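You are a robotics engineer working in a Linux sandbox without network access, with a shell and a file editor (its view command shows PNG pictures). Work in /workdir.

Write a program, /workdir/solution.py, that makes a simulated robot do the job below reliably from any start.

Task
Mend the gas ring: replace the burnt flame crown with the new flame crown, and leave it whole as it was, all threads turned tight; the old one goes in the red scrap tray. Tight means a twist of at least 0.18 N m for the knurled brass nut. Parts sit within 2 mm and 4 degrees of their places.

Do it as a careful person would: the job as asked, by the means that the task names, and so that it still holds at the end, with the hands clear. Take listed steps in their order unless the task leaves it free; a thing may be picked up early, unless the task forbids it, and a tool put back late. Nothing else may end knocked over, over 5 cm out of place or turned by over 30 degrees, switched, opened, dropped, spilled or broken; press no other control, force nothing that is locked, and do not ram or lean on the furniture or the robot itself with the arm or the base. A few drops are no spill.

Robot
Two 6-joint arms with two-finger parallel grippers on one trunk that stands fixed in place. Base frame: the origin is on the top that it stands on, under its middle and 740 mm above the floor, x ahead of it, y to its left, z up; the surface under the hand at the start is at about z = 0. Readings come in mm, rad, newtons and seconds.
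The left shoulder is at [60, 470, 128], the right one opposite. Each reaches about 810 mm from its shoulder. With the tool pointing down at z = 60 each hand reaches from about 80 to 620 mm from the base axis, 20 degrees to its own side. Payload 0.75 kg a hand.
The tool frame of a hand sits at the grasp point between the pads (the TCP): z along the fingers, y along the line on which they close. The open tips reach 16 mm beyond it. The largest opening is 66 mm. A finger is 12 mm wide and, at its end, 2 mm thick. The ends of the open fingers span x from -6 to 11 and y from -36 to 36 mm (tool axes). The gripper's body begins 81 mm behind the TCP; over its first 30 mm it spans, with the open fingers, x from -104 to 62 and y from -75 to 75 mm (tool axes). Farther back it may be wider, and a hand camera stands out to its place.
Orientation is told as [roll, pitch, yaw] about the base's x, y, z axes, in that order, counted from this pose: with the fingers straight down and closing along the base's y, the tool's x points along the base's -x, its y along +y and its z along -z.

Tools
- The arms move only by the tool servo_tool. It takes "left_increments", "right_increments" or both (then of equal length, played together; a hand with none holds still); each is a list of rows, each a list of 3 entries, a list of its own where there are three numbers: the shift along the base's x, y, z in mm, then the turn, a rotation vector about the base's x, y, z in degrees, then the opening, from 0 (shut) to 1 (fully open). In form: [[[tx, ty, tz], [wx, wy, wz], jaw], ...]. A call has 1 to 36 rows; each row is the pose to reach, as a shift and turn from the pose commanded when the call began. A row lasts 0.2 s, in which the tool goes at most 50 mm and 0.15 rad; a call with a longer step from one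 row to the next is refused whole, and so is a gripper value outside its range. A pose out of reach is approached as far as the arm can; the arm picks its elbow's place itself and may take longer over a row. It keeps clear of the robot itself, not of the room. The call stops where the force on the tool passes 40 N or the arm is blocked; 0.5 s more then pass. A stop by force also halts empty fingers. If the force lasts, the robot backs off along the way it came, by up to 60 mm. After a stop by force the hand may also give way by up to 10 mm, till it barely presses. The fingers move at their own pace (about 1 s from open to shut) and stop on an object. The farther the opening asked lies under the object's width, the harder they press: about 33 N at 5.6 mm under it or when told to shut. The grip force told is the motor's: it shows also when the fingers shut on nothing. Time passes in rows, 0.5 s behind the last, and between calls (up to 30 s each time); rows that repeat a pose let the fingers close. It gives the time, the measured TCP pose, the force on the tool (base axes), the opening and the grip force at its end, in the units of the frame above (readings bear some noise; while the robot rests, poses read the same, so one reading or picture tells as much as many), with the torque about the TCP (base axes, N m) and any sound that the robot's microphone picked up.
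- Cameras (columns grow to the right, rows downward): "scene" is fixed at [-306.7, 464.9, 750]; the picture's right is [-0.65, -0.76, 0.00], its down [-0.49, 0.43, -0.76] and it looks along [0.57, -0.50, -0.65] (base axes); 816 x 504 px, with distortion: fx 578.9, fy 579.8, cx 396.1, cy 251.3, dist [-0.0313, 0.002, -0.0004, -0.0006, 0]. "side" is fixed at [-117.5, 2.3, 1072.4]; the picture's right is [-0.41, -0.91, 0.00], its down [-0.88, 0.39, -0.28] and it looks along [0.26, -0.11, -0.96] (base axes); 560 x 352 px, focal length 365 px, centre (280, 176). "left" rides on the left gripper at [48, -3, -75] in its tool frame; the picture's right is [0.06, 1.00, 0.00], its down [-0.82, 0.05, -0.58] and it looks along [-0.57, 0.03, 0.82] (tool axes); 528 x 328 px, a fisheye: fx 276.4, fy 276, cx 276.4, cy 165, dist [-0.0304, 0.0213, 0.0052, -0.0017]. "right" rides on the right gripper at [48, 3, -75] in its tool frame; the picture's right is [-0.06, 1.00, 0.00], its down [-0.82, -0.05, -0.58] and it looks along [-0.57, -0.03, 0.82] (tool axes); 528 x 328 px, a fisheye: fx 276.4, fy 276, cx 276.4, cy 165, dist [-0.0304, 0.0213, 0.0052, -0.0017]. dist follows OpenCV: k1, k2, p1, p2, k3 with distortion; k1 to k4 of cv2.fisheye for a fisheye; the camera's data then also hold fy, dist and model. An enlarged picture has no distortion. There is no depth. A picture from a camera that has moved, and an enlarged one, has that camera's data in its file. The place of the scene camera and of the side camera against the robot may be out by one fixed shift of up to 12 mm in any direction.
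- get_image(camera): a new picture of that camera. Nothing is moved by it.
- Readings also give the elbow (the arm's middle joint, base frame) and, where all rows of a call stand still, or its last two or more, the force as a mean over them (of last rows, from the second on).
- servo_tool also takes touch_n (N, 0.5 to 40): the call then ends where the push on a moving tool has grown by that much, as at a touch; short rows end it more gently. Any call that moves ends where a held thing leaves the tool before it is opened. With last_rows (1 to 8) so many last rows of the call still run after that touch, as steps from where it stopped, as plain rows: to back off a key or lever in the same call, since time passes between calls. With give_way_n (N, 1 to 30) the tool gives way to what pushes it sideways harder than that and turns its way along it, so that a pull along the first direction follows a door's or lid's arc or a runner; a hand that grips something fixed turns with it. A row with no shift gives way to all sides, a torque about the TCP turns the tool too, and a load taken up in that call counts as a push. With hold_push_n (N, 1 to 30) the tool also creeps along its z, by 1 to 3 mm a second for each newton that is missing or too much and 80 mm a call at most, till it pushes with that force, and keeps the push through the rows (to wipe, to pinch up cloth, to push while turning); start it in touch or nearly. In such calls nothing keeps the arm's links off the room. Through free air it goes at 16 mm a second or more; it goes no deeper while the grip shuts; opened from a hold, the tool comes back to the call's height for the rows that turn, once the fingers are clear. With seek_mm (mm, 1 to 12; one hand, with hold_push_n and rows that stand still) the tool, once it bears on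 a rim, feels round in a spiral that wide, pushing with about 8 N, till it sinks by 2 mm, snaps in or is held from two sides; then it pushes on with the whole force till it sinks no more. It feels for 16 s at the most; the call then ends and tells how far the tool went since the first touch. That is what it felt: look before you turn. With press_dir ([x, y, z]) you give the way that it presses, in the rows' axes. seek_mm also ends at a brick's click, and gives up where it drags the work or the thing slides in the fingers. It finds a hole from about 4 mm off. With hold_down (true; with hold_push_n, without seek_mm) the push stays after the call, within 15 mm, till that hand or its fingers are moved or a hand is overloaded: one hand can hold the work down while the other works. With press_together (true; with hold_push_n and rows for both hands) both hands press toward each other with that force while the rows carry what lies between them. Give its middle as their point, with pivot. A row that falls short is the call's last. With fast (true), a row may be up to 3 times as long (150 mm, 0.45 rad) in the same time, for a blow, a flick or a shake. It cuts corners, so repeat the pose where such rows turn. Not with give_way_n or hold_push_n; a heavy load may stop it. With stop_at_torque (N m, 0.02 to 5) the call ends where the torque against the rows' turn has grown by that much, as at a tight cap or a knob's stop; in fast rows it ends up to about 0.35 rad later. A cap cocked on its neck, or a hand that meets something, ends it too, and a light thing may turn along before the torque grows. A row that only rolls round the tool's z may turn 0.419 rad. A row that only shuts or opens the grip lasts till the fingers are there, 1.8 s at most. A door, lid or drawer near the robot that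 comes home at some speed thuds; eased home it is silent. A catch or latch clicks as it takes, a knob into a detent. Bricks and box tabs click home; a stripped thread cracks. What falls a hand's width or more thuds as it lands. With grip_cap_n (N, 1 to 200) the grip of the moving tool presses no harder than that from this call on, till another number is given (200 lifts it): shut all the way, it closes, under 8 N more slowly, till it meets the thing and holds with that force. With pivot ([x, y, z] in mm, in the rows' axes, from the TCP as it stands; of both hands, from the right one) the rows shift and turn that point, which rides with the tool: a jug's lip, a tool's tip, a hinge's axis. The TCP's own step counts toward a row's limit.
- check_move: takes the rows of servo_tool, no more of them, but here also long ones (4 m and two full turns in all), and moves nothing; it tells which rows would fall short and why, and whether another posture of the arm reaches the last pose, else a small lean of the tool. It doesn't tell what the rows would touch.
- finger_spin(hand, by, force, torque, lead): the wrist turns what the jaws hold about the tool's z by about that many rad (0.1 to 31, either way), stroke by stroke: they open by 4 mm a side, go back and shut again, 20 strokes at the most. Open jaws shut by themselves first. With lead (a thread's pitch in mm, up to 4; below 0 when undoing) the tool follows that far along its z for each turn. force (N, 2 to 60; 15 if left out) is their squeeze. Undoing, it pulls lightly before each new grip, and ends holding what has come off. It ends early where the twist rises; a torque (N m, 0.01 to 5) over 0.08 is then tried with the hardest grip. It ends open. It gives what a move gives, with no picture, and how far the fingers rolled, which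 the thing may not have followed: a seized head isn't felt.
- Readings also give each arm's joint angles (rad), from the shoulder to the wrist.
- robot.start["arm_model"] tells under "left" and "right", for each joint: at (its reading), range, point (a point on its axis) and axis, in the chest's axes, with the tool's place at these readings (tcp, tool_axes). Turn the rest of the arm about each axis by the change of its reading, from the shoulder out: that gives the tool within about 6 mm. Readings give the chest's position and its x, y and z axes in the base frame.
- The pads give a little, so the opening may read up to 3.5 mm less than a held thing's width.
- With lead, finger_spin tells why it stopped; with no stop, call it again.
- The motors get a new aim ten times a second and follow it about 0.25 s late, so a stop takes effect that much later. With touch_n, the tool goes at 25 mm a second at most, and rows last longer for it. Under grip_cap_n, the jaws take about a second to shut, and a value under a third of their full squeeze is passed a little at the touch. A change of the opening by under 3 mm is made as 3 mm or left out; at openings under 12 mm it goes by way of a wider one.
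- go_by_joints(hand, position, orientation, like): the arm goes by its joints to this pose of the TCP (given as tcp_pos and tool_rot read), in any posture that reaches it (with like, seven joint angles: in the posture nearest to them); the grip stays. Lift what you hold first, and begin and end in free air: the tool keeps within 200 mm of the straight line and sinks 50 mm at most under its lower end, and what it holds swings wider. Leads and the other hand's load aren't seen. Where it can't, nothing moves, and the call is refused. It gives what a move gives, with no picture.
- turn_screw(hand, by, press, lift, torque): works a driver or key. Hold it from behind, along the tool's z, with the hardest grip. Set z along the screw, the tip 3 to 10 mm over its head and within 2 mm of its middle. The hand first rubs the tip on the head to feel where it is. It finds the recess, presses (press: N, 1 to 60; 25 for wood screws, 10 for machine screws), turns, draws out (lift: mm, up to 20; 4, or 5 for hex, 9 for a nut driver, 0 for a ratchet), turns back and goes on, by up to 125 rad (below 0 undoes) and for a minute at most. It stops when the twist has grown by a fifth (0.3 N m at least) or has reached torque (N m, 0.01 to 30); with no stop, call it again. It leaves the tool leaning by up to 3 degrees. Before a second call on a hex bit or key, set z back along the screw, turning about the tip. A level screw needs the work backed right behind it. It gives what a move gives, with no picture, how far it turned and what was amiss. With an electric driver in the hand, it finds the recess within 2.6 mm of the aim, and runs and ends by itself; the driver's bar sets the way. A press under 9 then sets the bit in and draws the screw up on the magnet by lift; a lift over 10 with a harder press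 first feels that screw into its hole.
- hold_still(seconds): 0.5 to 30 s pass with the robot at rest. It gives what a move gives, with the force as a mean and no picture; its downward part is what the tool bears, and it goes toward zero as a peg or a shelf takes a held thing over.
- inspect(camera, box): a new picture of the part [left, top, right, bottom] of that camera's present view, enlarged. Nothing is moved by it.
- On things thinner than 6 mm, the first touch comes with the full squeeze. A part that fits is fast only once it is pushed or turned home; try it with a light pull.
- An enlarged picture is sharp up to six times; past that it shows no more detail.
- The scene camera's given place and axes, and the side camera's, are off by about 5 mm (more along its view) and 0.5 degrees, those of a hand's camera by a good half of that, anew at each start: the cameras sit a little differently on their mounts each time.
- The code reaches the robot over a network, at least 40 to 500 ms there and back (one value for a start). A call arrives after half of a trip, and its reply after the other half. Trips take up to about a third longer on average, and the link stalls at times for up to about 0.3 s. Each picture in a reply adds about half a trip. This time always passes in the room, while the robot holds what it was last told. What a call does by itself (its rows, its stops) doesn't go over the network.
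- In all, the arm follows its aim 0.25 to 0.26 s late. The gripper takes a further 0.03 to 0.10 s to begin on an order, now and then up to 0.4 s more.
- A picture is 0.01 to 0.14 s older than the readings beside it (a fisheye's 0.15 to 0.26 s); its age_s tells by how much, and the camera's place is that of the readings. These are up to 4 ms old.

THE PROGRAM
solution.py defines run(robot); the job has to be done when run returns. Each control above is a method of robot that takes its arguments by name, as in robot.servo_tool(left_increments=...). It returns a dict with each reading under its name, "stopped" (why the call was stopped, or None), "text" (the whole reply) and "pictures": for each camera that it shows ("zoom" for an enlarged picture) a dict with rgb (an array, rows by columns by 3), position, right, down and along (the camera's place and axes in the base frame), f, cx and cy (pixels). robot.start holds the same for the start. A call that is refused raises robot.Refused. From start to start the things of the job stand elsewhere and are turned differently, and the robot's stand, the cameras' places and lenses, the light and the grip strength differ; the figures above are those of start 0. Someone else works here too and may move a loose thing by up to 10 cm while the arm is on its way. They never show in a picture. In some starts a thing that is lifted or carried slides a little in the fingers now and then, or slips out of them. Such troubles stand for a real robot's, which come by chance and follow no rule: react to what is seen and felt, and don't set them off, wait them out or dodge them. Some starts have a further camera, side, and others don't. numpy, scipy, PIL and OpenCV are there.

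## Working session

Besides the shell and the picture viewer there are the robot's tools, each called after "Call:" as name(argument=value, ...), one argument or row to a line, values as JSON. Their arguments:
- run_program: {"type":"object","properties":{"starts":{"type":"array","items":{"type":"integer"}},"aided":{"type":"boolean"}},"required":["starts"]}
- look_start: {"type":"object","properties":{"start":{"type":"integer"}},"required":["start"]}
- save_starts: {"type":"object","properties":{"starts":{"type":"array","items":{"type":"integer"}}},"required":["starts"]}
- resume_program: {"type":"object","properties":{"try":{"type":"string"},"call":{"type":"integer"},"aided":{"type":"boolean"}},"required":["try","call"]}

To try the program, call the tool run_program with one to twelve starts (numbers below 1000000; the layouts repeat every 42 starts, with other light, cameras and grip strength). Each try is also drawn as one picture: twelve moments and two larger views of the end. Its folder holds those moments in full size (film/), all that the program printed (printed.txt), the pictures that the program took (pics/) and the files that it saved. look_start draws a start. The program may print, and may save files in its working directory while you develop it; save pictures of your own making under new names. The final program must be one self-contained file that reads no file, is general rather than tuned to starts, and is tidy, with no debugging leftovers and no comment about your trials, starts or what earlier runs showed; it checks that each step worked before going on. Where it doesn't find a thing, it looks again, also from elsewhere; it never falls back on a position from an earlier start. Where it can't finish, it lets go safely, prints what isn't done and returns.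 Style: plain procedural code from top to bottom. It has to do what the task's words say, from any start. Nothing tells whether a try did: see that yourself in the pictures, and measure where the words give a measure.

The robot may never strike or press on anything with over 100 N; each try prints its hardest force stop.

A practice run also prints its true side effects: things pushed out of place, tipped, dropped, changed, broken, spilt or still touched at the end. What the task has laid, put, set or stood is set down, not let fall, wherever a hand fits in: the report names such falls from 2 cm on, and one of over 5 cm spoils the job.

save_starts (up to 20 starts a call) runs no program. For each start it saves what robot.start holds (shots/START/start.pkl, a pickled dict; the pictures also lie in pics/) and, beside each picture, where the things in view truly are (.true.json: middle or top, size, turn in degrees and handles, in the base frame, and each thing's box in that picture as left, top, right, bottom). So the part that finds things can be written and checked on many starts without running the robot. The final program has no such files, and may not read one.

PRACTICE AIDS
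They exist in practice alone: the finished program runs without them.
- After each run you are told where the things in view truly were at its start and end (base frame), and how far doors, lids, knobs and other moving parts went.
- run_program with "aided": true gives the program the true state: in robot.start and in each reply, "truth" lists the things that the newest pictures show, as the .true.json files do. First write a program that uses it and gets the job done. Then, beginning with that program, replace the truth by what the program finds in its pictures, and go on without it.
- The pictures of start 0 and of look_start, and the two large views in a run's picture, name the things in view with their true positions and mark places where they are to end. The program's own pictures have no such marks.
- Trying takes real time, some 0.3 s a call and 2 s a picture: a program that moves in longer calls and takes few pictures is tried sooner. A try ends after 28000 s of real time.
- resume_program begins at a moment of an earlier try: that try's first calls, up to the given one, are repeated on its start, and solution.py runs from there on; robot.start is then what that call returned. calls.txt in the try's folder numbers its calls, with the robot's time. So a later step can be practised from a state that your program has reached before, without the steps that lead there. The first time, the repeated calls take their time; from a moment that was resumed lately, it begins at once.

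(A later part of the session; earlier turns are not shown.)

```bash
cd /workdir; cat dev/p6.py; cat dev/debug.py; cat dev/build.sh
```

```text
# ---------------------------------------------------------------- picking and placing

ENTRY = {'support': 6, 'new crown': 8, 'cap': 21, 'nut': 6}
WORK_AREA = np.mgrid[60:331:10, -400:401:10, 0:1].reshape(3, -1).T


def roll_of(job, hand, tool):
    return (yaw_of(tool @ DOWN) - polar(job, hand, tool)[1] + 180) % 360 - 180


def easiest(job, hand, tools):
    return min(tools, key=lambda tool: abs(roll_of(job, hand, tool)) + 10 * strain(job, hand, tool))


def choose_arm(job, *names):
    """The hand, and the least lean, with which all these things are in reach."""
    frames = [where(job, name) for name in names if name != 'table']
    hand = min(HANDS, key=lambda side: max(polar(job, side, frame)[0] for frame in frames))
    far = max(frames, key=lambda frame: polar(job, hand, frame)[0])[:3, 3]
    return hand, min(range(0, 41, 10), key=lambda lean: lean + 5 * strain(job, hand, aimed(job, hand, far, 0, lean)))


def grip_pose(job, hand, name, lean=0):
    """Where the tool has to be to take a thing."""
    frame = where(job, name)
    if name == 'support':
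        return easiest(job, hand, [frame @ pose(turn=(0, 0, angle)) @ pose((33, 0, 36)) @ DOWN for angle in QUARTERS])
    tips = frame[:3, 3] + UP * (2.5 + lean / 15)
    if name == 'nut':
        return aimed(job, hand, tips)
    return easiest(job, hand, [aimed(job, hand, tips, roll, lean) @ pose((-2, 0, 0)) for roll in range(-120, 121, 30)])


def reach_round(job, hand, name, lean):
    """Bring the open fingers round a thing, looking again on the way down."""
    job['jaw'][hand] = 1.0
    travel(job, hand, at_height(grip_pose(job, hand, name, lean), CARRY_HEIGHT))
    observe(job, hand, name, 110)
    travel(job, hand, at_height(grip_pose(job, hand, name, lean), CARRY_HEIGHT))
    settle(job, hand, moved(grip_pose(job, hand, name, lean), 26 * UP), 2)
    observe(job, hand, name)
    job['jaw'][hand] = min((WIDTH[name] + 14) / FULL_OPENING, 1.0)
    settle(job, hand, moved(grip_pose(job, hand, name, lean), 14 * UP), 1)
    glide(job, hand, moved(grip_pose(job, hand, name, lean), 5 * UP))
    settle(job, hand, grip_pose(job, hand, name, lean), 0.7)
    observe(job, hand, name)
    settle(job, hand, grip_pose(job, hand, name, lean), 0.7)


def take_hold(job, hand, name):
    set_jaw(job, hand, 0)
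    require(grips(job, hand, name), f'the fingers did not close on the {name}')


def lift(job, hand, name):
    """Draw a gripped part straight up, in short steps till it is clear."""
    start = tool_pose(job, hand)
    body, frame = job['on'][name], where(job, name)
    note(job, name, hand, frame)
    for _ in range(14):
        error = gap(tool_pose(job, hand), start)
        if error[2] < -20:
            break
        servo(job, hand, [np.r_[5 * UP, 0, 0, 0] + swing(job, hand, error[:3] * [0.7, 0.7, 0])])
        if push(job, hand) < -11:
            sink(job, hand, start, 99)
            note(job, name, body, frame)
            require(False, f'the {name} does not come off')
    settle(job, hand, at_height(start, CARRY_HEIGHT), 4)


def sink(job, hand, target, free):
    """Lower the tool in short steps till it bears on something, steering while it is `free` mm above the target."""
    start = max(job['reading'][hand + '_wrist_force'][2], 1.5)
    for _ in range(30):
        error = gap(tool_pose(job, hand), target)
        steer = swing(job, hand, error[:3] * [0.8, 0.8, 0]) * (-error[2] > free)
        servo(job, hand, [np.r_[-2.5 * UP, 0, 0, 0] + steer])
        if job['reading'][hand + '_wrist_force'][2] > start + 5:
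            break
    return tool_pose(job, hand)[2, 3] - target[2, 3]


def let_go(job, hand, name, body):
    """Leave a part that bears on something, and look at how it lies."""
    note(job, name, body, where(job, name))
    servo(job, hand, [np.r_[4 * UP, 0, 0, 0]])
    set_jaw(job, hand, WIDTH[name] + 14)
    settle(job, hand, moved(tool_pose(job, hand), 35 * UP), 4)
    set_jaw(job, hand, FULL_OPENING)
    observe(job, hand, name, 20)


def carry_pose(job, hand, name, frame):
    """The easiest tool pose that has the held part at a pose; a round part may be turned about its axis."""
    turns = [0] if name == 'support' else range(0, 360, 15)
    return easiest(job, hand, [frame @ pose(turn=turn * UP) @ inv(job['pose'][name]) for turn in turns])


def free_spot(job, hand, name, taken):
    """A place on the table near the base and in easy reach, away from all known things and the points taken."""
    base = where(job, 'base')
    blocks = [(where(job, other)[:3, 3], RADIUS[other]) for other in load(job, 'table')]
    blocks += [(carry(base, (140, 0, 0)), 35), (np.zeros(3), 70), (job['shoulder'][hand] * [1, 1, 0], 130)]
    blocks += [(point, 0) for point in taken]
    room = np.min([np.linalg.norm(WORK_AREA - centre, axis=1) - radius for centre, radius in blocks], 0)
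    reach = np.linalg.norm((WORK_AREA - job['shoulder'][hand])[:, :2], axis=1)
    cramped = np.maximum(max(RADIUS[name], 35) + 30 - room, 0) + np.maximum(reach - 480, 0)
    shifts = WORK_AREA - base[:3, 3]
    return moved(base, shifts[np.argmin(np.linalg.norm(shifts, axis=1) + 20 * cramped)])


def bare_spot(job, hand, name):
    """Carry a part over a free place and see that nothing has come to lie there."""
    taken = []
    ticks = np.arange(-RADIUS[name] - 20, RADIUS[name] + 21, CELL)
    square = np.dstack(np.meshgrid(ticks, ticks, 0))
    for _ in range(4):
        frame = free_spot(job, hand, name, taken)
        travel(job, hand, at_height(carry_pose(job, hand, name, frame), CARRY_HEIGHT))
        view, grid = observe(job, hand)[0], carry(frame, square)
        odd = (paint_seen(view, grid) > TABLE) & (np.linalg.norm(square, axis=2) < ticks[-1])
        odd[odd] = first_hits(view, surroundings(job), project(view, grid[odd]))[1] == TABLE
        odd = cv2.erode(np.uint8(odd), np.ones((2, 2))) > 0
        if odd.sum() < 12:
            return frame
        taken += list(grid[odd])
    require(False, 'there is no free place on the table')


def set_down(job, hand, name, goal):
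    if goal == 'tray':
        travel(job, hand, at_height(carry_pose(job, hand, name, where(job, goal)), CARRY_HEIGHT))
        observe(job, hand, goal, 110)
        travel(job, hand, carry_pose(job, hand, name, moved(where(job, goal), 45 * UP)))
        observe(job, hand, goal)
        frame = moved(where(job, goal), 4 * UP)
    else:
        frame = bare_spot(job, hand, name)
    target = carry_pose(job, hand, name, frame)
    settle(job, hand, moved(target, 14 * UP), 3)
    require(abs(sink(job, hand, target, 99)) < 12, f'the {name} does not come down flat')
    let_go(job, hand, name, goal)


def seat_pose(job, hand, name, above=0):
    """The tool pose that has the held part so far above where it comes to rest on the base."""
    height = SEAT[name] + THREAD * (name == 'nut') + above
    return carry_pose(job, hand, name, where(job, 'base') @ pose(height * UP))


def put_on(job, hand, name):
    """Line a part up over its seat by sight and lower it; where it lands on an edge, lift it and line it up anew."""
    for radius in (110, 0):
        travel(job, hand, at_height(seat_pose(job, hand, name), CARRY_HEIGHT))
        observe(job, hand, 'base', radius)
    for _ in range(5):
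        for above, within in ((14, 1.5), (5, 0.8)):
            settle(job, hand, seat_pose(job, hand, name, ENTRY[name] + above), within)
            observe(job, hand, 'base')
        settle(job, hand, seat_pose(job, hand, name, ENTRY[name] + 3), 0.4)
        sink(job, hand, seat_pose(job, hand, name), ENTRY[name] - 2)
        observe(job, hand, 'base')
        if abs(gap(tool_pose(job, hand), seat_pose(job, hand, name))[2]) < 2:
            let_go(job, hand, name, 'base')
            return
        servo(job, hand, [np.r_[15 * UP, 0, 0, 0]])
    require(False, f'the {name} does not go into its seat')

# ---------------------------------------------------------------- turning the nut

STROKE = 300
CLEAR_OF_NUT = 38
TIGHT = 0.18


def roll_wrist(job, hand, angle, rise=0, pace=22, **options):
    """Turn the last joint alone; a positive angle is anticlockwise from above."""
    axis = job['roll axis'][hand]
    servo(job, hand, np.linspace(0, np.r_[0, 0, rise, axis * angle], int(abs(angle) / pace) + 2)[1:], **options)


def find_roll_axis(job, hand, end):
    """The sagging tool isn't where it is commanded: learn the commanded axis from how free rolls wobble."""
    job['roll axis'][hand] = -tool_pose(job, hand)[:3, 2]
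    for roll, gain, pace in ((-end, 1, 8), (0, 1, 22), (end, 0.5, 22)):
        before = tool_pose(job, hand)
        roll_wrist(job, hand, roll - roll_of(job, hand, before), pace=pace)
        after = tool_pose(job, hand)
        turn = (after @ inv(before))[:3, :3] - np.eye(3)
        job['roll axis'][hand] = unit(job['roll axis'][hand] - gain * np.linalg.pinv(turn, 0.1) @ turn @ after[:3, 2])


def wind_up(job, hand, roll):
    """Bring the hand over the nut with its wrist rolled to where a stroke begins."""
    for radius in (110, 0):
        travel(job, hand, at_height(grip_pose(job, hand, 'nut'), CARRY_HEIGHT))
        observe(job, hand, 'nut', radius)
    settle(job, hand, at_height(grip_pose(job, hand, 'nut'), 125), 2)
    find_roll_axis(job, hand, roll)
    set_jaw(job, hand, CLEAR_OF_NUT)
    settle(job, hand, aimed(job, hand, where(job, 'nut')[:3, 3] + 20 * UP, roll), 2)


def grip_nut(job, hand, aside=0):
    """Centre the open fingers on the nut at the wrist's present roll, and shut them."""
    observe(job, hand, 'nut')
    require(seated(job, 'nut'), 'the nut is not on its stud')
    roll = roll_of(job, hand, tool_pose(job, hand))
    settle(job, hand, aimed(job, hand, where(job, 'nut')[:3, 3] + 3.2 * UP, roll) @ pose((-aside, 0, 0)), 0.9)
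    take_hold(job, hand, 'nut')


def twist_steps(job, hand, angle, count):
    """Roll in short steps while the fingers keep their hold: the torque (N m) against each step."""
    twists = []
    while len(twists) < count and job['reading'][hand + '_width'] > 23:
        roll_wrist(job, hand, angle)
        twists.append(np.sign(angle) * np.dot(job['reading'][hand + '_moment'], tool_pose(job, hand)[:3, 2]))
    return twists


def wrench(job, hand, sense):
    """A short, hard turn with the nut in the middle of the pads: the twist it bore, less the wrist's friction."""
    friction = np.mean(twist_steps(job, hand, 1.5 * sense, 4))
    grip_nut(job, hand, 1.5)
    twists = twist_steps(job, hand, 2.5 * sense, 13)
    set_jaw(job, hand, CLEAR_OF_NUT)
    return np.convolve(twists + [0], np.ones(3) / 3).max() - friction


def unscrew(job, hand):
    """Undo the nut stroke by stroke till it is seen at the top of its thread; it ends gripped."""
    wind_up(job, hand, -STROKE / 2)
    if over_seat(job, 'nut') < 1.5:
        wrench(job, hand, 1)
    for _ in range(12):
        roll_wrist(job, hand, -STROKE / 2 - roll_of(job, hand, tool_pose(job, hand)))
        grip_nut(job, hand)
        roll_wrist(job, hand, STROKE, 0.8)
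        if over_seat(job, 'nut') > THREAD - 0.4:
            return
        set_jaw(job, hand, CLEAR_OF_NUT)
    require(over_seat(job, 'nut') > THREAD - 1.5, 'the nut does not come loose')
    grip_nut(job, hand)


def tighten(job, hand):
    """Wrench the seated nut with fresh grips till it has borne clearly more than the twist that is asked."""
    twists = []
    while len(twists) < 7 and sum(twist > TIGHT + 0.03 for twist in twists) < 3:
        twists.append(wrench(job, hand, -1))
    require(sorted(twists)[-2] > TIGHT, f'the nut bore only {max(twists):.2f} N m')


def screw_on(job, hand):
    """Run the nut down stroke by stroke till it is felt and seen on the cap, and tighten it."""
    wind_up(job, hand, STROKE / 2)
    for _ in range(16):
        grip_nut(job, hand)
        roll_wrist(job, hand, -STROKE, -0.8, 22 if over_seat(job, 'nut') > 2 else 9, stop_at_torque=0.12)
        stopped = job['reading']['stopped']
        set_jaw(job, hand, CLEAR_OF_NUT)
        if not stopped:
            roll_wrist(job, hand, STROKE)
            continue
        wind_up(job, hand, STROKE / 2)
        observe(job, hand, 'nut')
        if over_seat(job, 'nut') < 1.2:
            return tighten(job, hand)
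    require(False, 'the nut does not run down its thread')

# ---------------------------------------------------------------- the job

STEPS = [('support', 'table'), ('nut', 'table'), ('cap', 'table'), ('old crown', 'tray'),
         ('new crown', 'base'), ('cap', 'base'), ('nut', 'base'), ('support', 'base')]


def arrived(job, name, goal):
    if goal == 'base':
        return seated(job, name) and (name != 'support' or abs(yaw_of(job['pose'][name])) < 2.5)
    return job['on'][name] == goal and (goal == 'table' or job['pose'][name][2, 3] < 9)


def bring(job, name, goal):
    """One step of the job, from wherever the part is now."""
    for hand in HANDS:
        if hand not in job['mount']:
            park(job, hand)
            find_mount(job, hand)
    for thing in ('base', 'tray', 'new crown', name):
        search(job, thing)
    if not arrived(job, name, goal):
        if job['on'][name] not in HANDS:
            hand, lean = choose_arm(job, name, goal)
            use(job, hand)
            if name == 'nut' and seated(job, name):
                unscrew(job, hand)
            else:
                reach_round(job, hand, name, lean)
                take_hold(job, hand, name)
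            lift(job, hand, name)
        if goal == 'base':
            put_on(job, job['on'][name], name)
        else:
            set_down(job, job['on'][name], name, goal)
        require(arrived(job, name, goal), f'the {name} does not lie right')
    if (name, goal) == ('nut', 'base'):
        use(job, choose_arm(job, name)[0])
        screw_on(job, job['busy'])


def back_off(job):
    """After a trouble: open the fingers unless they carry something, and rise."""
    for hand in HANDS:
        if not load(job, hand):
            set_jaw(job, hand, job['reading'][hand + '_width'] + 10)
        tool = tool_pose(job, hand)
        glide(job, hand, at_height(tool, max(tool[2, 3], CARRY_HEIGHT)))
        if not load(job, hand):
            set_jaw(job, hand, FULL_OPENING)


def mend(job):
    for name, goal in STEPS:
        for attempt in range(5):
            try:
                if attempt:
                    back_off(job)
                bring(job, name, goal)
                break
            except (RuntimeError, job['robot'].Refused) as trouble:
                print(f'Bringing the {name} to the {goal}: {trouble}.')
        else:
            return
    use(job, None)


def run(robot):
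    chest = np.array(robot.start['chest position'])
    stack = ('old crown', 'cap', 'nut', 'support')
    job = {'robot': robot, 'reading': robot.start, 'busy': None, 'jaw': dict.fromkeys(HANDS, 1.0),
           'shoulder': {hand: chest + robot.start['arm_model'][hand]['point'][1] for hand in HANDS},
           'mount': {}, 'trim': {hand: np.zeros((2, 3)) for hand in HANDS}, 'roll axis': dict.fromkeys(HANDS, UP),
           'on': dict.fromkeys(stack, 'base'), 'pose': {name: pose(SEAT[name] * UP) for name in stack}}
    mend(job)

# ======== debug wrapper
import pickle, traceback, copy, time
np.set_printoptions(precision=2, suppress=True, linewidth=200)
_NAMES = {'pan support': 'support', 'new flame crown': 'new crown', 'burnt flame crown': 'old crown', 'enamel burner cap': 'cap',
          'knurled brass nut': 'nut', 'red scrap tray': 'tray', 'cast iron gas ring': 'ring', 'leaflet': 'leaflet'}
_D = {'log': [], 'n': 0, 'job': None, 'truth': {}, 'depth': 0, 'out': open('trace.txt', 'w'), 'views': 0}
def _say(*a): print('%4d' % _D['n'], ' ' * _D['depth'], *a, file=_D['out'], flush=True)
def _state(job): return copy.deepcopy({k: v for k, v in job.items() if k not in ('robot', 'reading', 'bare')})
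def _note(r):
    for t in r.get('truth') or []:
        if t['name'] in _NAMES and 'centre' in t:
            v = (t['centre'][:2], t['foot_top_z'], t['yaw'], t['tilt'])
            if _D['truth'].get(_NAMES[t['name']]) != v: _say('   TRUE', _NAMES[t['name']], v)
            _D['truth'][_NAMES[t['name']]] = v
class _Spy:
    def __init__(s, robot): s._r = robot; s.start = robot.start; s.Refused = robot.Refused
    def __getattr__(s, k):
        def f(**a):
            r = getattr(s._r, k)(**a); _D['n'] += 1; _note(r)
            _D['log'].append(('call', _D['n'], k, a, {x: y for x, y in r.items() if x not in ('pictures', 'truth')}))
            if r.get('stopped'): _say('STOPPED', k, r['stopped'])
            for l in r['text'].split('\n'):
                if 'sound' in l.lower() or 'heard' in l.lower(): _say('SOUND', l[:200])
            if k == 'finger_spin': _say('SPIN', a, [l for l in r['text'].split('\n') if not l.startswith(('left_', 'right_', 'chest'))])
            for p in (r.get('pictures') or {}).values():
                q = dict(p); q['rgb'] = cv2.imencode('.jpg', p['rgb'], [cv2.IMWRITE_JPEG_QUALITY, 97, cv2.IMWRITE_JPEG_SAMPLING_FACTOR, 0x111111])[1]; _D['pic'] = q
            return r
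        return f
def _short(x):
    if isinstance(x, np.ndarray): return str(np.round(x[:3, 3] if x.shape == (4, 4) else x, 1)) if x.size <= 16 else '..'
    if isinstance(x, (list, tuple)): return '[' + ','.join(_short(y) for y in x[:14]) + ']'
    return '' if isinstance(x, dict) else ('%.2f' % x if isinstance(x, float) else str(x))
def _trace(name):
    if name not in globals(): return
    inner = globals()[name]
    def outer(*a, **k):
        _say(name, *[_short(x) for x in a]); _D['depth'] += 1
        _D['log'].append(('enter', _D['n'], name, [_short(x) for x in a], _state(_D['job'])))
        try: r = inner(*a, **k)
        except Exception as x:
            if name == 'bring': _say('TROUBLE', x)
            raise
        finally: _D['depth'] -= 1
        if r is not None and name != 'observe': _say('=', name, _short(r))
        return r
    globals()[name] = outer
_take_view = take_view
def take_view(job, camera, box=None):
    v = _take_view(job, camera, box); v['id'] = _D['n']
    _D['log'].append(('view', _D['n'], camera, _D['pic'], v['frame'].copy(), _state(job), dict(_D['truth']),
                      {h: (tool_pose(job, h), job['reading'][h + '_width']) for h in ('left', 'right')}))
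    return v
def _which(shape):
    for k, s in SHAPE.items():
        if s is shape: return k
    return 'fingers' if shape['paint'][0] == FINGER else '+' + _D['whole']
_whole_shape = whole_shape
def whole_shape(job, name): _D['whole'] = name; return _whole_shape(job, name)
_fit = fit
def fit(views, shape, guess, others, *a, **k):
    r = _fit(views, shape, guess, others, *a, **k); w = _which(shape); up = pose((0, 0, 70 if w == '+base' else 0))
    _say('  fit', w, 'q %.2f n %d' % r[1:3], 'at', (r[0] @ up)[:3, 3], 'yaw %.1f' % yaw_of(r[0]), 'moved', gap(guess @ up, r[0] @ up))
    _D['log'].append(('fit', _D['n'], w, [v.get('id') for v in views], guess, r, [(_which(s), f, s['quads'][..., 1].max() * 2 - 84) for s, f in others], _state(_D['job'])))
    return r
_trim_arm = trim_arm
def trim_arm(job, hand, *a):
    r = _trim_arm(job, hand, *a); _say('  trim', job['trim'][hand].ravel()[2:5]); return r
_see_part = see_part
def see_part(job, views, name):
    _see_part(job, views, name); P = job['pose'][name]; _say('  part', name, P[:3, 3], 'tilt %.1f yaw %.1f' % (tilt_of(P), yaw_of(P)), seated(job, name), _D['truth'].get(name))
_settle = settle
def settle(job, hand, target, within, *a, **k):
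    n = _D['n']; r = _settle(job, hand, target, within, *a, **k)
    _say('settle', _short(target), within, 'calls', _D['n'] - n, 'left', gap(tool_pose(job, hand), target), 'F', np.array(job['reading'][hand + '_wrist_force']))
    return r
_set_jaw = set_jaw
def set_jaw(job, hand, width, *a, **k):
    t = tool_pose(job, hand); r = _set_jaw(job, hand, width, *a, **k)
    _say('jaw', width, '->', job['reading'][hand + '_width'], job['reading'][hand + '_grasp_force'], 'shift', gap(t, tool_pose(job, hand))); return r
for _n in 'park find_mount observe reach_round sink let_go set_down put_on free_spot unscrew screw_on lift spot spot_on bring back_off tighten wrench twist_steps'.split(): _trace(_n)
_mend = mend
def mend(job):
    _D['job'] = job; _note(job['reading'])
    if SEED_TRUTH:
        for k, n in (('base', 'support'), ('new crown', 'new crown'), ('tray', 'tray')):
            if n in _D['truth']: note(job, k, 'table', pose(_D['truth'][n][0] + [0], (0, 0, _D['truth'][n][2])))
    return (globals().get('script') or _mend)(job)
_run = run
def run(robot):
    _D['log'].append(('start', 0, {x: y for x, y in robot.start.items() if x != 'pictures'}))
    try: _run(_Spy(robot))
    except Exception: print(traceback.format_exc().strip().split('\n')[-1]); _say(traceback.format_exc())
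    finally: pickle.dump(_D['log'], open('log.pkl', 'wb')); print('calls', _D['n'], 'cpu %.0f' % time.process_time())
SEED_TRUTH = False
#!/bin/bash
cd /workdir; cat dev/p1.py dev/p2.py dev/p3.py dev/p4.py dev/p5.py dev/p6.py > dev/prog.py
cat dev/prog.py "$@" > solution.py; python3 -c "
import ast;ast.parse(open('solution.py').read())"; wc -l dev/prog.py
python3 dev/lint.py dev/prog.py
```

```bash
cd /workdir; grep -n -E "TROUBLE|bring|= wrench|= twist|STOPPED|part nut|SOUND" runs/022_start19/trace.txt | cut -c1-220 | head -90
```

```text
9:   0  bring  support table
111:  59  bring  nut table
122:  63       part nut [ 0.03 -0.01 69.46] tilt 0.0 yaw -0.1 True ([333.0, -64.0], [69.0, 82.0], -119.0, 0)
129:  66       part nut [ 0.02 -0.   69.6 ] tilt 0.0 yaw 0.3 True ([333.0, -64.0], [69.0, 82.0], -119.0, 0)
135:  77     = twist_steps [0.07,0.04,0.05,0.06]
141:  79        part nut [-0.03 -0.02 69.53] tilt 0.0 yaw 0.1 True ([333.0, -64.0], [69.0, 82.0], -119.0, 0)
153: 103     = twist_steps [0.24,0.22,0.16,0.10,0.21,0.30,0.44,0.29,0.36,0.36,0.29,0.30,0.22]
155: 104    = wrench 0.31
161: 107       part nut [-0.01 -0.06 69.55] tilt 0.0 yaw 0.2 True ([333.0, -64.0], [69.0, 82.0], -104.0, 0)
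171: 117       part nut [-0.05 -0.08 69.9 ] tilt 0.0 yaw 0.4 True ([333.0, -64.0], [70.0, 83.0], -167.0, 0)
182: 125       part nut [-0.05 -0.12 70.7 ] tilt 0.0 yaw 0.1 True ([333.0, -64.0], [71.0, 84.0], 132.0, 0)
193: 133       part nut [-0.05 -0.11 71.4 ] tilt 0.0 yaw -0.4 True ([333.0, -64.0], [72.0, 85.0], 71.0, 0)
203: 139       part nut [-0.06 -0.1  72.2 ] tilt 0.0 yaw -0.7 True ([333.0, -64.0], [72.0, 85.0], 11.0, 0)
215: 146       part nut [-0.07 -0.11 73.  ] tilt 0.0 yaw -1.0 True ([332.0, -65.0], [73.0, 86.0], -50.0, 0)
225: 152       part nut [-0.04 -0.09 73.8 ] tilt 0.0 yaw -1.0 True ([332.0, -65.0], [74.0, 87.0], -110.0, 0)
235: 158       part nut [-0.06 -0.12 74.67] tilt 0.0 yaw -1.1 True ([332.0, -65.0], [75.0, 88.0], -170.0, 0)
278: 191  bring  cap table
346: 240  bring  old crown tray
428: 289  bring  new crown base
552: 339   TROUBLE the hand met something
560: 343  bring  new crown base
683: 402  bring  cap base
798: 494  bring  nut base
901: 570        part nut [ 0.06  0.   75.05] tilt 0.0 yaw -164.7 True ([332.0, -65.0], [75.0, 88.0], -26.0, 0)
911: 574       part nut [ 0.04  0.01 75.34] tilt 0.0 yaw -164.4 True ([332.0, -65.0], [75.0, 88.0], -26.0, 0)
918: 577       part nut [ 0.04  0.01 75.43] tilt 0.0 yaw -164.3 True ([332.0, -65.0], [75.0, 88.0], -26.0, 0)
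927: 588       part nut [-0.    0.06 75.55] tilt 0.0 yaw -164.6 True ([332.0, -65.0], [75.0, 88.0], -26.0, 0)
937: 598       part nut [ 0.04 -0.   74.99] tilt 0.0 yaw -164.3 True ([332.0, -65.0], [74.0, 87.0], 36.0, 0)
948: 604       part nut [ 0.02 -0.01 74.02] tilt 0.0 yaw -163.9 True ([332.0, -65.0], [73.0, 86.0], 100.0, 0)
959: 612       part nut [ 0.03 -0.02 73.34] tilt 0.0 yaw -164.3 True ([332.0, -65.0], [73.0, 86.0], 161.0, 0)
971: 621       part nut [ 0.03 -0.02 72.36] tilt 0.0 yaw -163.5 True ([332.0, -65.0], [72.0, 85.0], -138.0, 0)
981: 629       part nut [ 0.   -0.   71.54] tilt 0.0 yaw -163.2 True ([332.0, -65.0], [71.0, 84.0], -78.0, 0)
993: 643       part nut [ 0.02  0.01 70.67] tilt 0.0 yaw -162.7 True ([332.0, -66.0], [70.0, 83.0], -18.0, 0)
1003: 649       part nut [ 0.02  0.04 69.65] tilt 0.0 yaw -162.0 True ([332.0, -66.0], [69.0, 82.0], 42.0, 0)
1008: 651    STOPPED servo_tool stopped in row 12 (right hand): the torque grew by the amount asked; the commanded pose is now the measured one
1019: 658       part nut [ 0.05  0.15 69.79] tilt 0.0 yaw -161.9 True ([332.0, -66.0], [69.0, 82.0], -24.0, 0)
1026: 661       part nut [ 0.03  0.17 69.67] tilt 0.0 yaw -162.2 True ([332.0, -66.0], [69.0, 82.0], -24.0, 0)
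1035: 671       part nut [ 0.09  0.16 69.1 ] tilt 0.0 yaw -162.1 True ([332.0, -66.0], [69.0, 82.0], -24.0, 0)
1039: 675      = twist_steps [0.06,0.05,0.07,0.03]
1045: 677         part nut [ 0.08  0.14 68.93] tilt 0.0 yaw -162.1 True ([332.0, -66.0], [69.0, 82.0], -24.0, 0)
1053: 699      = twist_steps [0.24,0.22,0.16,0.12,0.16,0.28,0.35,0.44,0.43,0.41,0.39,0.35,0.30]
1055: 700     = wrench 0.38
1058: 704      = twist_steps [0.05,0.05,0.06,0.03]
1064: 706         part nut [-0.06  0.07 68.89] tilt 0.0 yaw -162.1 True ([332.0, -66.0], [69.0, 82.0], -40.0, 0)
1068: 724      = twist_steps [0.19,0.16,0.22,0.42,0.47,0.41,0.38,0.41,0.09,0.20,0.20,0.26,0.32]
1070: 725     = wrench 0.39
1073: 729      = twist_steps [0.10,0.05,0.06,0.04]
1079: 731         part nut [-0.1   0.15 69.04] tilt 0.0 yaw -162.5 True ([332.0, -66.0], [69.0, 82.0], -40.0, 0)
1084: 747      = twist_steps [0.39,0.48,0.38,0.41,0.37,0.31,0.28,0.26,0.23,0.13,0.15,0.34,0.42]
1086: 748     = wrench 0.36
1087: 748  bring  support base
1115: 779    STOPPED servo_tool stopped in row 3 (right hand): the held thing left the tool; the commanded pose is now the measured one
1116: 779   TROUBLE the support slipped out of the fingers
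1122: 785  bring  support base
```

```bash
cd /workdir; for s in 1 2 8 14 20; do echo == $s; grep -n -m1 -B8 "TROUBLE" runs/022_start$s/trace.txt | cut -c1-200; done
```

```text
== 1
488- 308     settle [ 258.8 -407.1   58.8] 4 calls 2 left [-0.6  -0.3  -0.9  -0.51  1.78 -0.15] F [ 0.4  0.  -1.9]
489- 309     jaw 66 -> 65.5 0.1 shift [ 0.2  0.1  0.2  0.  -0.   0. ]
490- 309     observe  right old crown 20
491- 311        fit +tray q 0.92 n 172 at [ 262.15 -408.82    0.26] yaw 71.1 moved [ 1.25 -0.24  0.26 -1.51 -1.41 -0.17]
492- 311        fit +tray q 0.91 n 173 at [ 262.58 -408.82   -0.53] yaw 71.1 moved [ 0.38  1.05 -0.53 -1.18 -3.28 -0.2 ]
493- 311        fit +tray q 0.91 n 173 at [ 262.57 -408.83   -0.52] yaw 71.1 moved [-0.93  2.35 -0.52 -1.03 -3.32 -5.2 ]
494- 311        trim [-1.4  -6.1  -0.15]
495- 311        fit old crown q 0.22 n 396 at [ 259.6  -404.73    3.89] yaw -138.3 moved [ 0.43  1.12 -1.49  0.89 -3.03  0.45]
496: 311   TROUBLE the old crown is not where it was
== 2
462- 341     settle [ 490.6 -400.5   56.6] 4 calls 2 left [-1.5   3.2   0.4   0.45  0.04  0.11] F [-0.4 -1.3 -2.4]
463- 342     jaw 66 -> 65.9 0.1 shift [ 0.2   0.    0.4   0.02 -0.11  0.01]
464- 342     observe  right old crown 20
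465- 344        fit +tray q 0.98 n 140 at [ 490.63 -404.6     0.54] yaw -70.9 moved [-0.62  0.16  0.54  0.29  0.52  0.33]
466- 344        fit +tray q 0.98 n 140 at [ 490.63 -404.6     0.54] yaw -70.9 moved [-0.62  0.16  0.54  0.29  0.52  0.33]
467- 344        fit +tray q 0.99 n 140 at [ 490.65 -404.59    0.51] yaw -70.8 moved [ 2.    0.17  0.51  0.43  0.5  -4.52]
468- 344        trim [ 0.36 -3.35  0.2 ]
469- 344        fit old crown q 0.24 n 499 at [ 491.3  -405.93    4.04] yaw -160.4 moved [-0.9  -0.54 -0.43 -0.71 -0.14  0.19]
470: 344   TROUBLE the old crown is not where it was
== 8
510- 322     settle [ 299.8 -395.4   62.6] 4 calls 2 left [-1.1  -0.1  -2.3  -0.47  1.41 -0.19] F [ 1.6  0.3 -0.7]
511- 323     jaw 66 -> 65.8 0.0 shift [ 0.2  0.   0.1 -0.   0.  -0. ]
512- 323     observe  right old crown 20
513- 325        fit +tray q 0.79 n 171 at [ 297.25 -398.92    0.82] yaw -85.9 moved [-0.01 -0.74  0.82  4.44  2.17  2.75]
514- 325        fit +tray q 0.93 n 168 at [ 294.79 -399.61    2.66] yaw -88.5 moved [-1.18 -0.13  2.66  1.3  -2.67  0.08]
515- 325        fit +tray q 0.93 n 168 at [ 294.79 -399.61    2.66] yaw -88.5 moved [-2.47 -1.43  2.66  1.42 -2.6  -4.91]
516- 325        trim [ 0.75 -1.16  2.02]
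517- 325        fit old crown q 0.15 n 485 at [ 296.63 -396.93    4.61] yaw -102.9 moved [ 4.05  2.22 -2.74  0.03  0.1  -0.09]
518: 325   TROUBLE the old crown is not where it was
== 14
462- 325     settle [ 254.6 -353.2   57.2] 4 calls 2 left [-1.2  -0.8  -2.2  -0.91  1.58 -0.45] F [ 1.1  1.2 -2. ]
463- 326     jaw 66 -> 66.0 0.0 shift [ 0.1  0.   0.1 -0.  -0.  -0. ]
464- 326     observe  right old crown 20
465- 328        fit +tray q 0.80 n 181 at [ 248.42 -358.84   -1.61] yaw 70.7 moved [ 1.17 -2.24 -1.61  1.61 -0.57 -0.43]
466- 328        fit +tray q 0.90 n 182 at [ 249.41 -359.09   -3.81] yaw 70.7 moved [ 0.86  0.1  -3.81  0.08 -5.23 -0.44]
467- 328        fit +tray q 0.81 n 181 at [ 249.01 -358.82   -2.93] yaw 70.6 moved [ 1.76 -2.22 -2.93  0.71 -2.68  4.49]
468- 328        trim [ 1.5   0.68 -0.68]
469- 328        fit old crown q 0.13 n 498 at [ 252.72 -355.8     4.4 ] yaw -108.8 moved [ 2.12  0.24  0.65 -0.01  0.49  0.81]
470: 328   TROUBLE the old crown is not where it was
== 20
461- 315     settle [ 325.7 -349.7   58.4] 4 calls 2 left [ 0.2  -1.   -0.5  -0.35 -0.29  0.27] F [-0.3  0.1 -2. ]
462- 316     jaw 66 -> 65.8 0.0 shift [ 0.3  0.1  0.3 -0.  -0.  -0. ]
463- 316     observe  right old crown 20
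464- 318        fit +tray q 0.91 n 192 at [ 326.1  -348.88   -1.28] yaw 75.0 moved [ 0.36 -0.44 -1.28  0.04 -2.27 -0.49]
465- 318        fit +tray q 0.91 n 192 at [ 326.11 -348.88   -1.3 ] yaw 75.0 moved [ 0.37  0.87 -1.3   0.04 -2.3  -0.49]
466- 318        fit +tray q 0.92 n 192 at [ 326.09 -348.82   -1.22] yaw 74.9 moved [ 2.95 -1.67 -1.22 -0.16 -2.19  4.42]
467- 318        trim [ 1.47 -0.16 -0.82]
468- 318        fit old crown q 0.06 n 460 at [ 326.95 -348.44    4.15] yaw -118.9 moved [1.13 0.4  0.4  0.07 0.71 1.09]
469: 318   TROUBLE the old crown is not where it was
```

```bash
cd /workdir; cat dev/lg.py | head -80; export OPENBLAS_NUM_THREADS=1; python3 dev/lg.py 1.0 2 022_start20:317,318 022_start14:327,328
```

```text
import sys,pickle; sys.path.insert(0,'/workdir/dev')
from prog import *
import prog
np.set_printoptions(precision=2,suppress=True,linewidth=200)
class Log:
    def __init__(s,run):
        s.L=pickle.load(open(run+'/log.pkl','rb')); s.V={e[1]:e for e in s.L if e[0]=='view'}; s.F=[e for e in s.L if e[0]=='fit']
    def view(s,n):
        e=s.V[n]; p=dict(e[3]); p['rgb']=cv2.imdecode(p['rgb'],1); v=as_view(p); v['frame']=e[4].copy(); v['raw']=p['rgb']; return v
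    def shape(s,w,state,n):
        if w[0]=='+': return whole_shape(state,w[1:])
        if w=='fingers': e=s.V[n]; return finger_shape(e[7][e[2]][1])
        return SHAPE[w]
    def others(s,f): return [(finger_shape(w) if o=='fingers' else SHAPE[o],fr) for o,fr,w in f[6]]
    def job(s,n):
        j=dict(s.V[n][5]); j['reading']=([s.L[0][2]]+[e[4] for e in s.L if e[0]=='call' and e[1]<=n and 'left_tcp_pos' in e[4]])[-1]; return j
    def draw(s,n,scale=1.5,only=None):
        v=s.view(n); im=cv2.resize(np.clip(255*(v['raw']/255.)**0.7,0,255).astype(np.uint8)[...,::-1],None,fx=scale,fy=scale,interpolation=cv2.INTER_CUBIC).copy()
        best={}
        for f in s.F:
            if n in f[3] and (f[2] not in best or f[5][1]>=best[f[2]][5][1]): best[f[2]]=f
        t=str(n)
        for k,(w,f) in enumerate(best.items()):
            if only and w not in only: continue
            others=s.others(f)
            pts,nrm,paint=outline(v,s.shape(w,f[7],n),f[5][0],others,5)
            for p in project(v,carry(f[5][0],pts)): cv2.circle(im,tuple(int(x) for x in np.rint(((p+.5)*scale-.5)*8)),7,[(0,255,255),(255,0,255),(0,255,0),(0,0,255)][k%4],-1,cv2.LINE_AA,3)
            t+=' %s %.2f'%(w,f[5][1])
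        cv2.putText(im,t,(4,16),0,0.5,(255,255,255),1,cv2.LINE_AA)
        return im
def montage(ims,cols,out='/tmp/m.png'):
    h=max(i.shape[0] for i in ims); w=max(i.shape[1] for i in ims); M=np.zeros((h*((len(ims)+cols-1)//cols),w*cols,3),np.uint8)
    for k,i in enumerate(ims): r,c=divmod(k,cols); M[r*h:r*h+i.shape[0],c*w:c*w+i.shape[1]]=i
    cv2.imwrite(out,M)
if __name__=='__main__':
    # lg.py scale cols run:n,n,n run:n ...
    ims=[]
    for a in sys.argv[3:]:
        r,ns=a.split(':'); g=Log('runs/'+r)
        ims+=[g.draw(int(n),float(sys.argv[1])) for n in ns.split(',')]
    montage(ims,int(sys.argv[2]))
```

View /tmp/m.png

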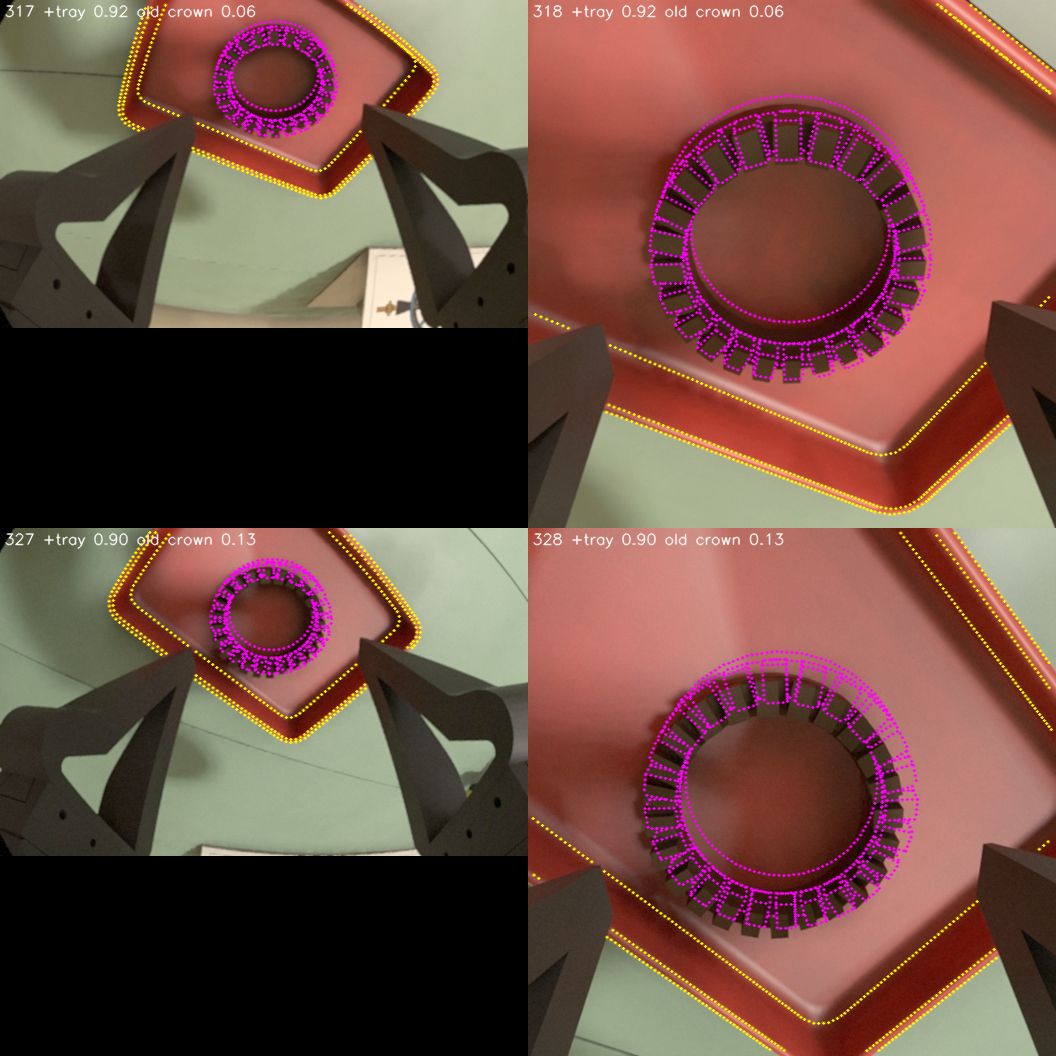

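```bash
cd /workdir; cat > dev/margins.py <<'E'
import sys,re,glob,collections
out=collections.defaultdict(list)
for r in sys.argv[1:]:
    L=open(r+'/trace.txt').read().split('\n'); step=''; last=[]
    for i,l in enumerate(L):
        m=re.match(r'\s*(\d+)\s+bring\s+(.*)',l)
        if m: step=m.group(2)
        if 'TROUBLE' in l and 'not where' in l: break
        if re.match(r'\s*\d+\s+observe',l):
            j=i+1; fits=collections.OrderedDict(); ph='a'
            while j<len(L) and re.match(r'\s*\d+\s+(fit|trim|part|TRUE)',L[j]):
                if 'trim' in L[j]: ph='b'
                m=re.match(r'\s*(\d+)\s+fit (.*) q (\S+) n (\d+)',L[j])
                if m: fits.setdefault((ph,m.group(2)),[]).append((float(m.group(3)),int(m.group(4))))
                j+=1
            for (ph,w),v in fits.items():
                kind='body' if w[0]=='+' else 'held' if ph=='a' else 'part'
                out[(step,kind,w)].append((v[0] if kind=='part' else max(v)))
for k,v in out.items():
    v=sorted(v); print('%-16s %-5s %-11s'%k,len(v),'min',' '.join('%.2f/%d'%x for x in v[:4]),'med %.2f/%d'%v[len(v)//2])
E
python3 dev/margins.py runs/022_*; sed -n 535,560p runs/022_start19/trace.txt | cut -c1-200
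```

```text
support table    body  +base       18 min 0.85/1114 0.86/1070 0.86/1122 0.86/1122 med 0.88/1458
support table    part  support     18 min 0.87/507 0.87/522 0.89/368 0.89/508 med 0.92/415
support table    held  support     6 min 0.77/307 0.78/283 0.80/322 0.89/324 med 0.89/324
support table    body  +support    6 min 0.83/585 0.87/595 0.90/589 0.92/583 med 0.92/583
nut table        body  +base       74 min 0.61/847 0.61/889 0.63/841 0.65/834 med 0.80/876
nut table        part  nut         74 min 0.45/138 0.46/153 0.48/144 0.49/138 med 0.65/144
nut table        held  nut         6 min 0.60/94 0.64/87 0.65/91 0.67/90 med 0.67/90
nut table        body  +nut        6 min 0.66/119 0.68/113 0.70/119 0.73/109 med 0.73/109
cap table        body  +base       18 min 0.75/900 0.75/919 0.75/921 0.76/912 med 0.84/915
cap table        part  cap         18 min 0.91/278 0.91/281 0.91/286 0.91/294 med 0.95/199
cap table        held  cap         6 min 0.65/232 0.65/241 0.86/258 0.88/253 med 0.88/253
cap table        body  +cap        6 min 0.78/223 0.83/234 0.86/242 0.89/233 med 0.89/233
old crown tray   body  +base       18 min 0.72/798 0.73/887 0.75/834 0.76/901 med 0.83/900
old crown tray   part  old crown   24 min 0.06/460 0.13/498 0.15/485 0.22/396 med 0.78/168
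old crown tray   held  old crown   12 min 0.38/485 0.40/510 0.40/553 0.42/541 med 0.50/470
old crown tray   body  +tray       18 min 0.46/152 0.57/79 0.71/125 0.79/117 med 0.92/172
new crown base   body  +new crown  3 min 0.74/532 0.76/492 0.86/246 med 0.76/492
new crown base   held  new crown   8 min 0.23/490 0.23/496 0.24/487 0.35/519 med 0.38/524
new crown base   body  +base       9 min 0.70/607 0.79/455 0.81/479 0.81/698 med 0.84/1165
new crown base   part  new crown   1 min 0.84/382 med 0.84/382
cap base         body  +cap        3 min 0.62/289 0.82/253 0.91/162 med 0.82/253
cap base         held  cap         5 min 0.74/265 0.88/259 0.92/266 0.94/266 med 0.92/266
cap base         body  +base       6 min 0.72/534 0.72/599 0.74/549 0.84/891 med 0.84/891
cap base         part  cap         1 min 0.93/233 med 0.93/233
nut base         body  +nut        3 min 0.51/84 0.65/137 0.71/109 med 0.65/137
nut base         held  nut         5 min 0.59/91 0.59/91 0.64/95 0.66/92 med 0.64/95
nut base         body  +base       22 min 0.69/928 0.74/903 0.76/885 0.77/879 med 0.83/683
nut base         part  nut         17 min 0.55/148 0.56/146 0.58/153 0.59/147 med 0.63/125
support base     body  +support    6 min 0.85/617 0.86/649 0.87/576 0.88/577 med 0.88/577
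support base     body  +base       7 min 0.80/602 0.80/661 0.83/629 0.84/691 med 0.84/691
support base     part  support     2 min 0.05/307 0.91/604 med 0.91/604
support base     held  support     5 min 0.78/303 0.80/317 0.81/293 0.89/287 med 0.81/293
 331       fit new crown q 0.03 n 470 at [327.84 -72.98  64.04] yaw -17.5 moved [-1.82  0.96 -0.43  0.33  2.29 -1.28]
 331       fit new crown q 0.15 n 452 at [326.68 -70.    64.06] yaw -16.9 moved [-1.85  0.81  0.03  3.84  3.62 -1.51]
 331       fit new crown q 0.08 n 530 at [327.95 -72.78  64.31] yaw -17.5 moved [-0.7  -1.52 -3.19  0.55 -1.36 -1.69]
 331       fit new crown q 0.14 n 522 at [326.07 -67.75  65.45] yaw -18.1 moved [-1.5   0.49 -1.04  2.97 -1.65 -1.88]
 331       fit new crown q 0.18 n 493 at [325.7 -66.3  65. ] yaw -17.5 moved [-0.74 -1.19 -1.06 -0.34 -0.79 -1.73]
 331       fit new crown q 0.07 n 504 at [327.74 -72.44  61.25] yaw -17.9 moved [-1.41  0.11 -2.49  5.64  2.11 -1.78]
 331       fit new crown q 0.24 n 487 at [325.92 -69.85  60.74] yaw -17.3 moved [-2.15 -0.32 -2.    2.24  4.4  -1.19]
 331       fit new crown q 0.19 n 471 at [325.79 -68.11  62.96] yaw -17.4 moved [-1.15 -1.7   0.65 -4.    0.26 -1.32]
 331       fit +base q 0.70 n 607 at [329.43 -71.99  70.04] yaw -120.6 moved [ 0.2   0.47  0.04 -0.13 -0.01  0.09]
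 331       trim [-2.02 -0.55  2.06]
 332       TRUE new crown ([329.0, -68.0], [53.0, 69.0], 127.0, 2)
 333       TRUE new crown ([329.0, -68.0], [53.0, 68.0], 127.0, 1)
 334       TRUE new crown ([327.0, -67.0], [54.0, 68.0], 127.0, 1)
 335       TRUE new crown ([328.0, -68.0], [54.0, 68.0], 127.0, 1)
 336       TRUE new crown ([328.0, -68.0], [53.0, 68.0], 127.0, 1)
 337       TRUE new crown ([328.0, -69.0], [50.0, 69.0], 127.0, 5)
 339       TRUE new crown ([328.0, -68.0], [49.0, 69.0], 127.0, 6)
 339   TROUBLE the hand met something
 339  back_off 
 340      TRUE new crown ([329.0, -56.0], [63.0, 86.0], 128.0, 7)
 341      TRUE new crown ([329.0, -56.0], [63.0, 87.0], 128.0, 7)
 341   jaw 76.0 -> 66.0 0.2 shift [0. 0. 0. 0. 0. 0.]
 342      TRUE new crown ([330.0, -56.0], [64.0, 87.0], 128.0, 7)
 343      TRUE new crown ([330.0, -56.0], [64.0, 88.0], 128.0, 7)
 343   jaw 66 -> 66.0 0.0 shift [0. 0. 0. 0. 0. 0.]
 343  bring  new crown base
```

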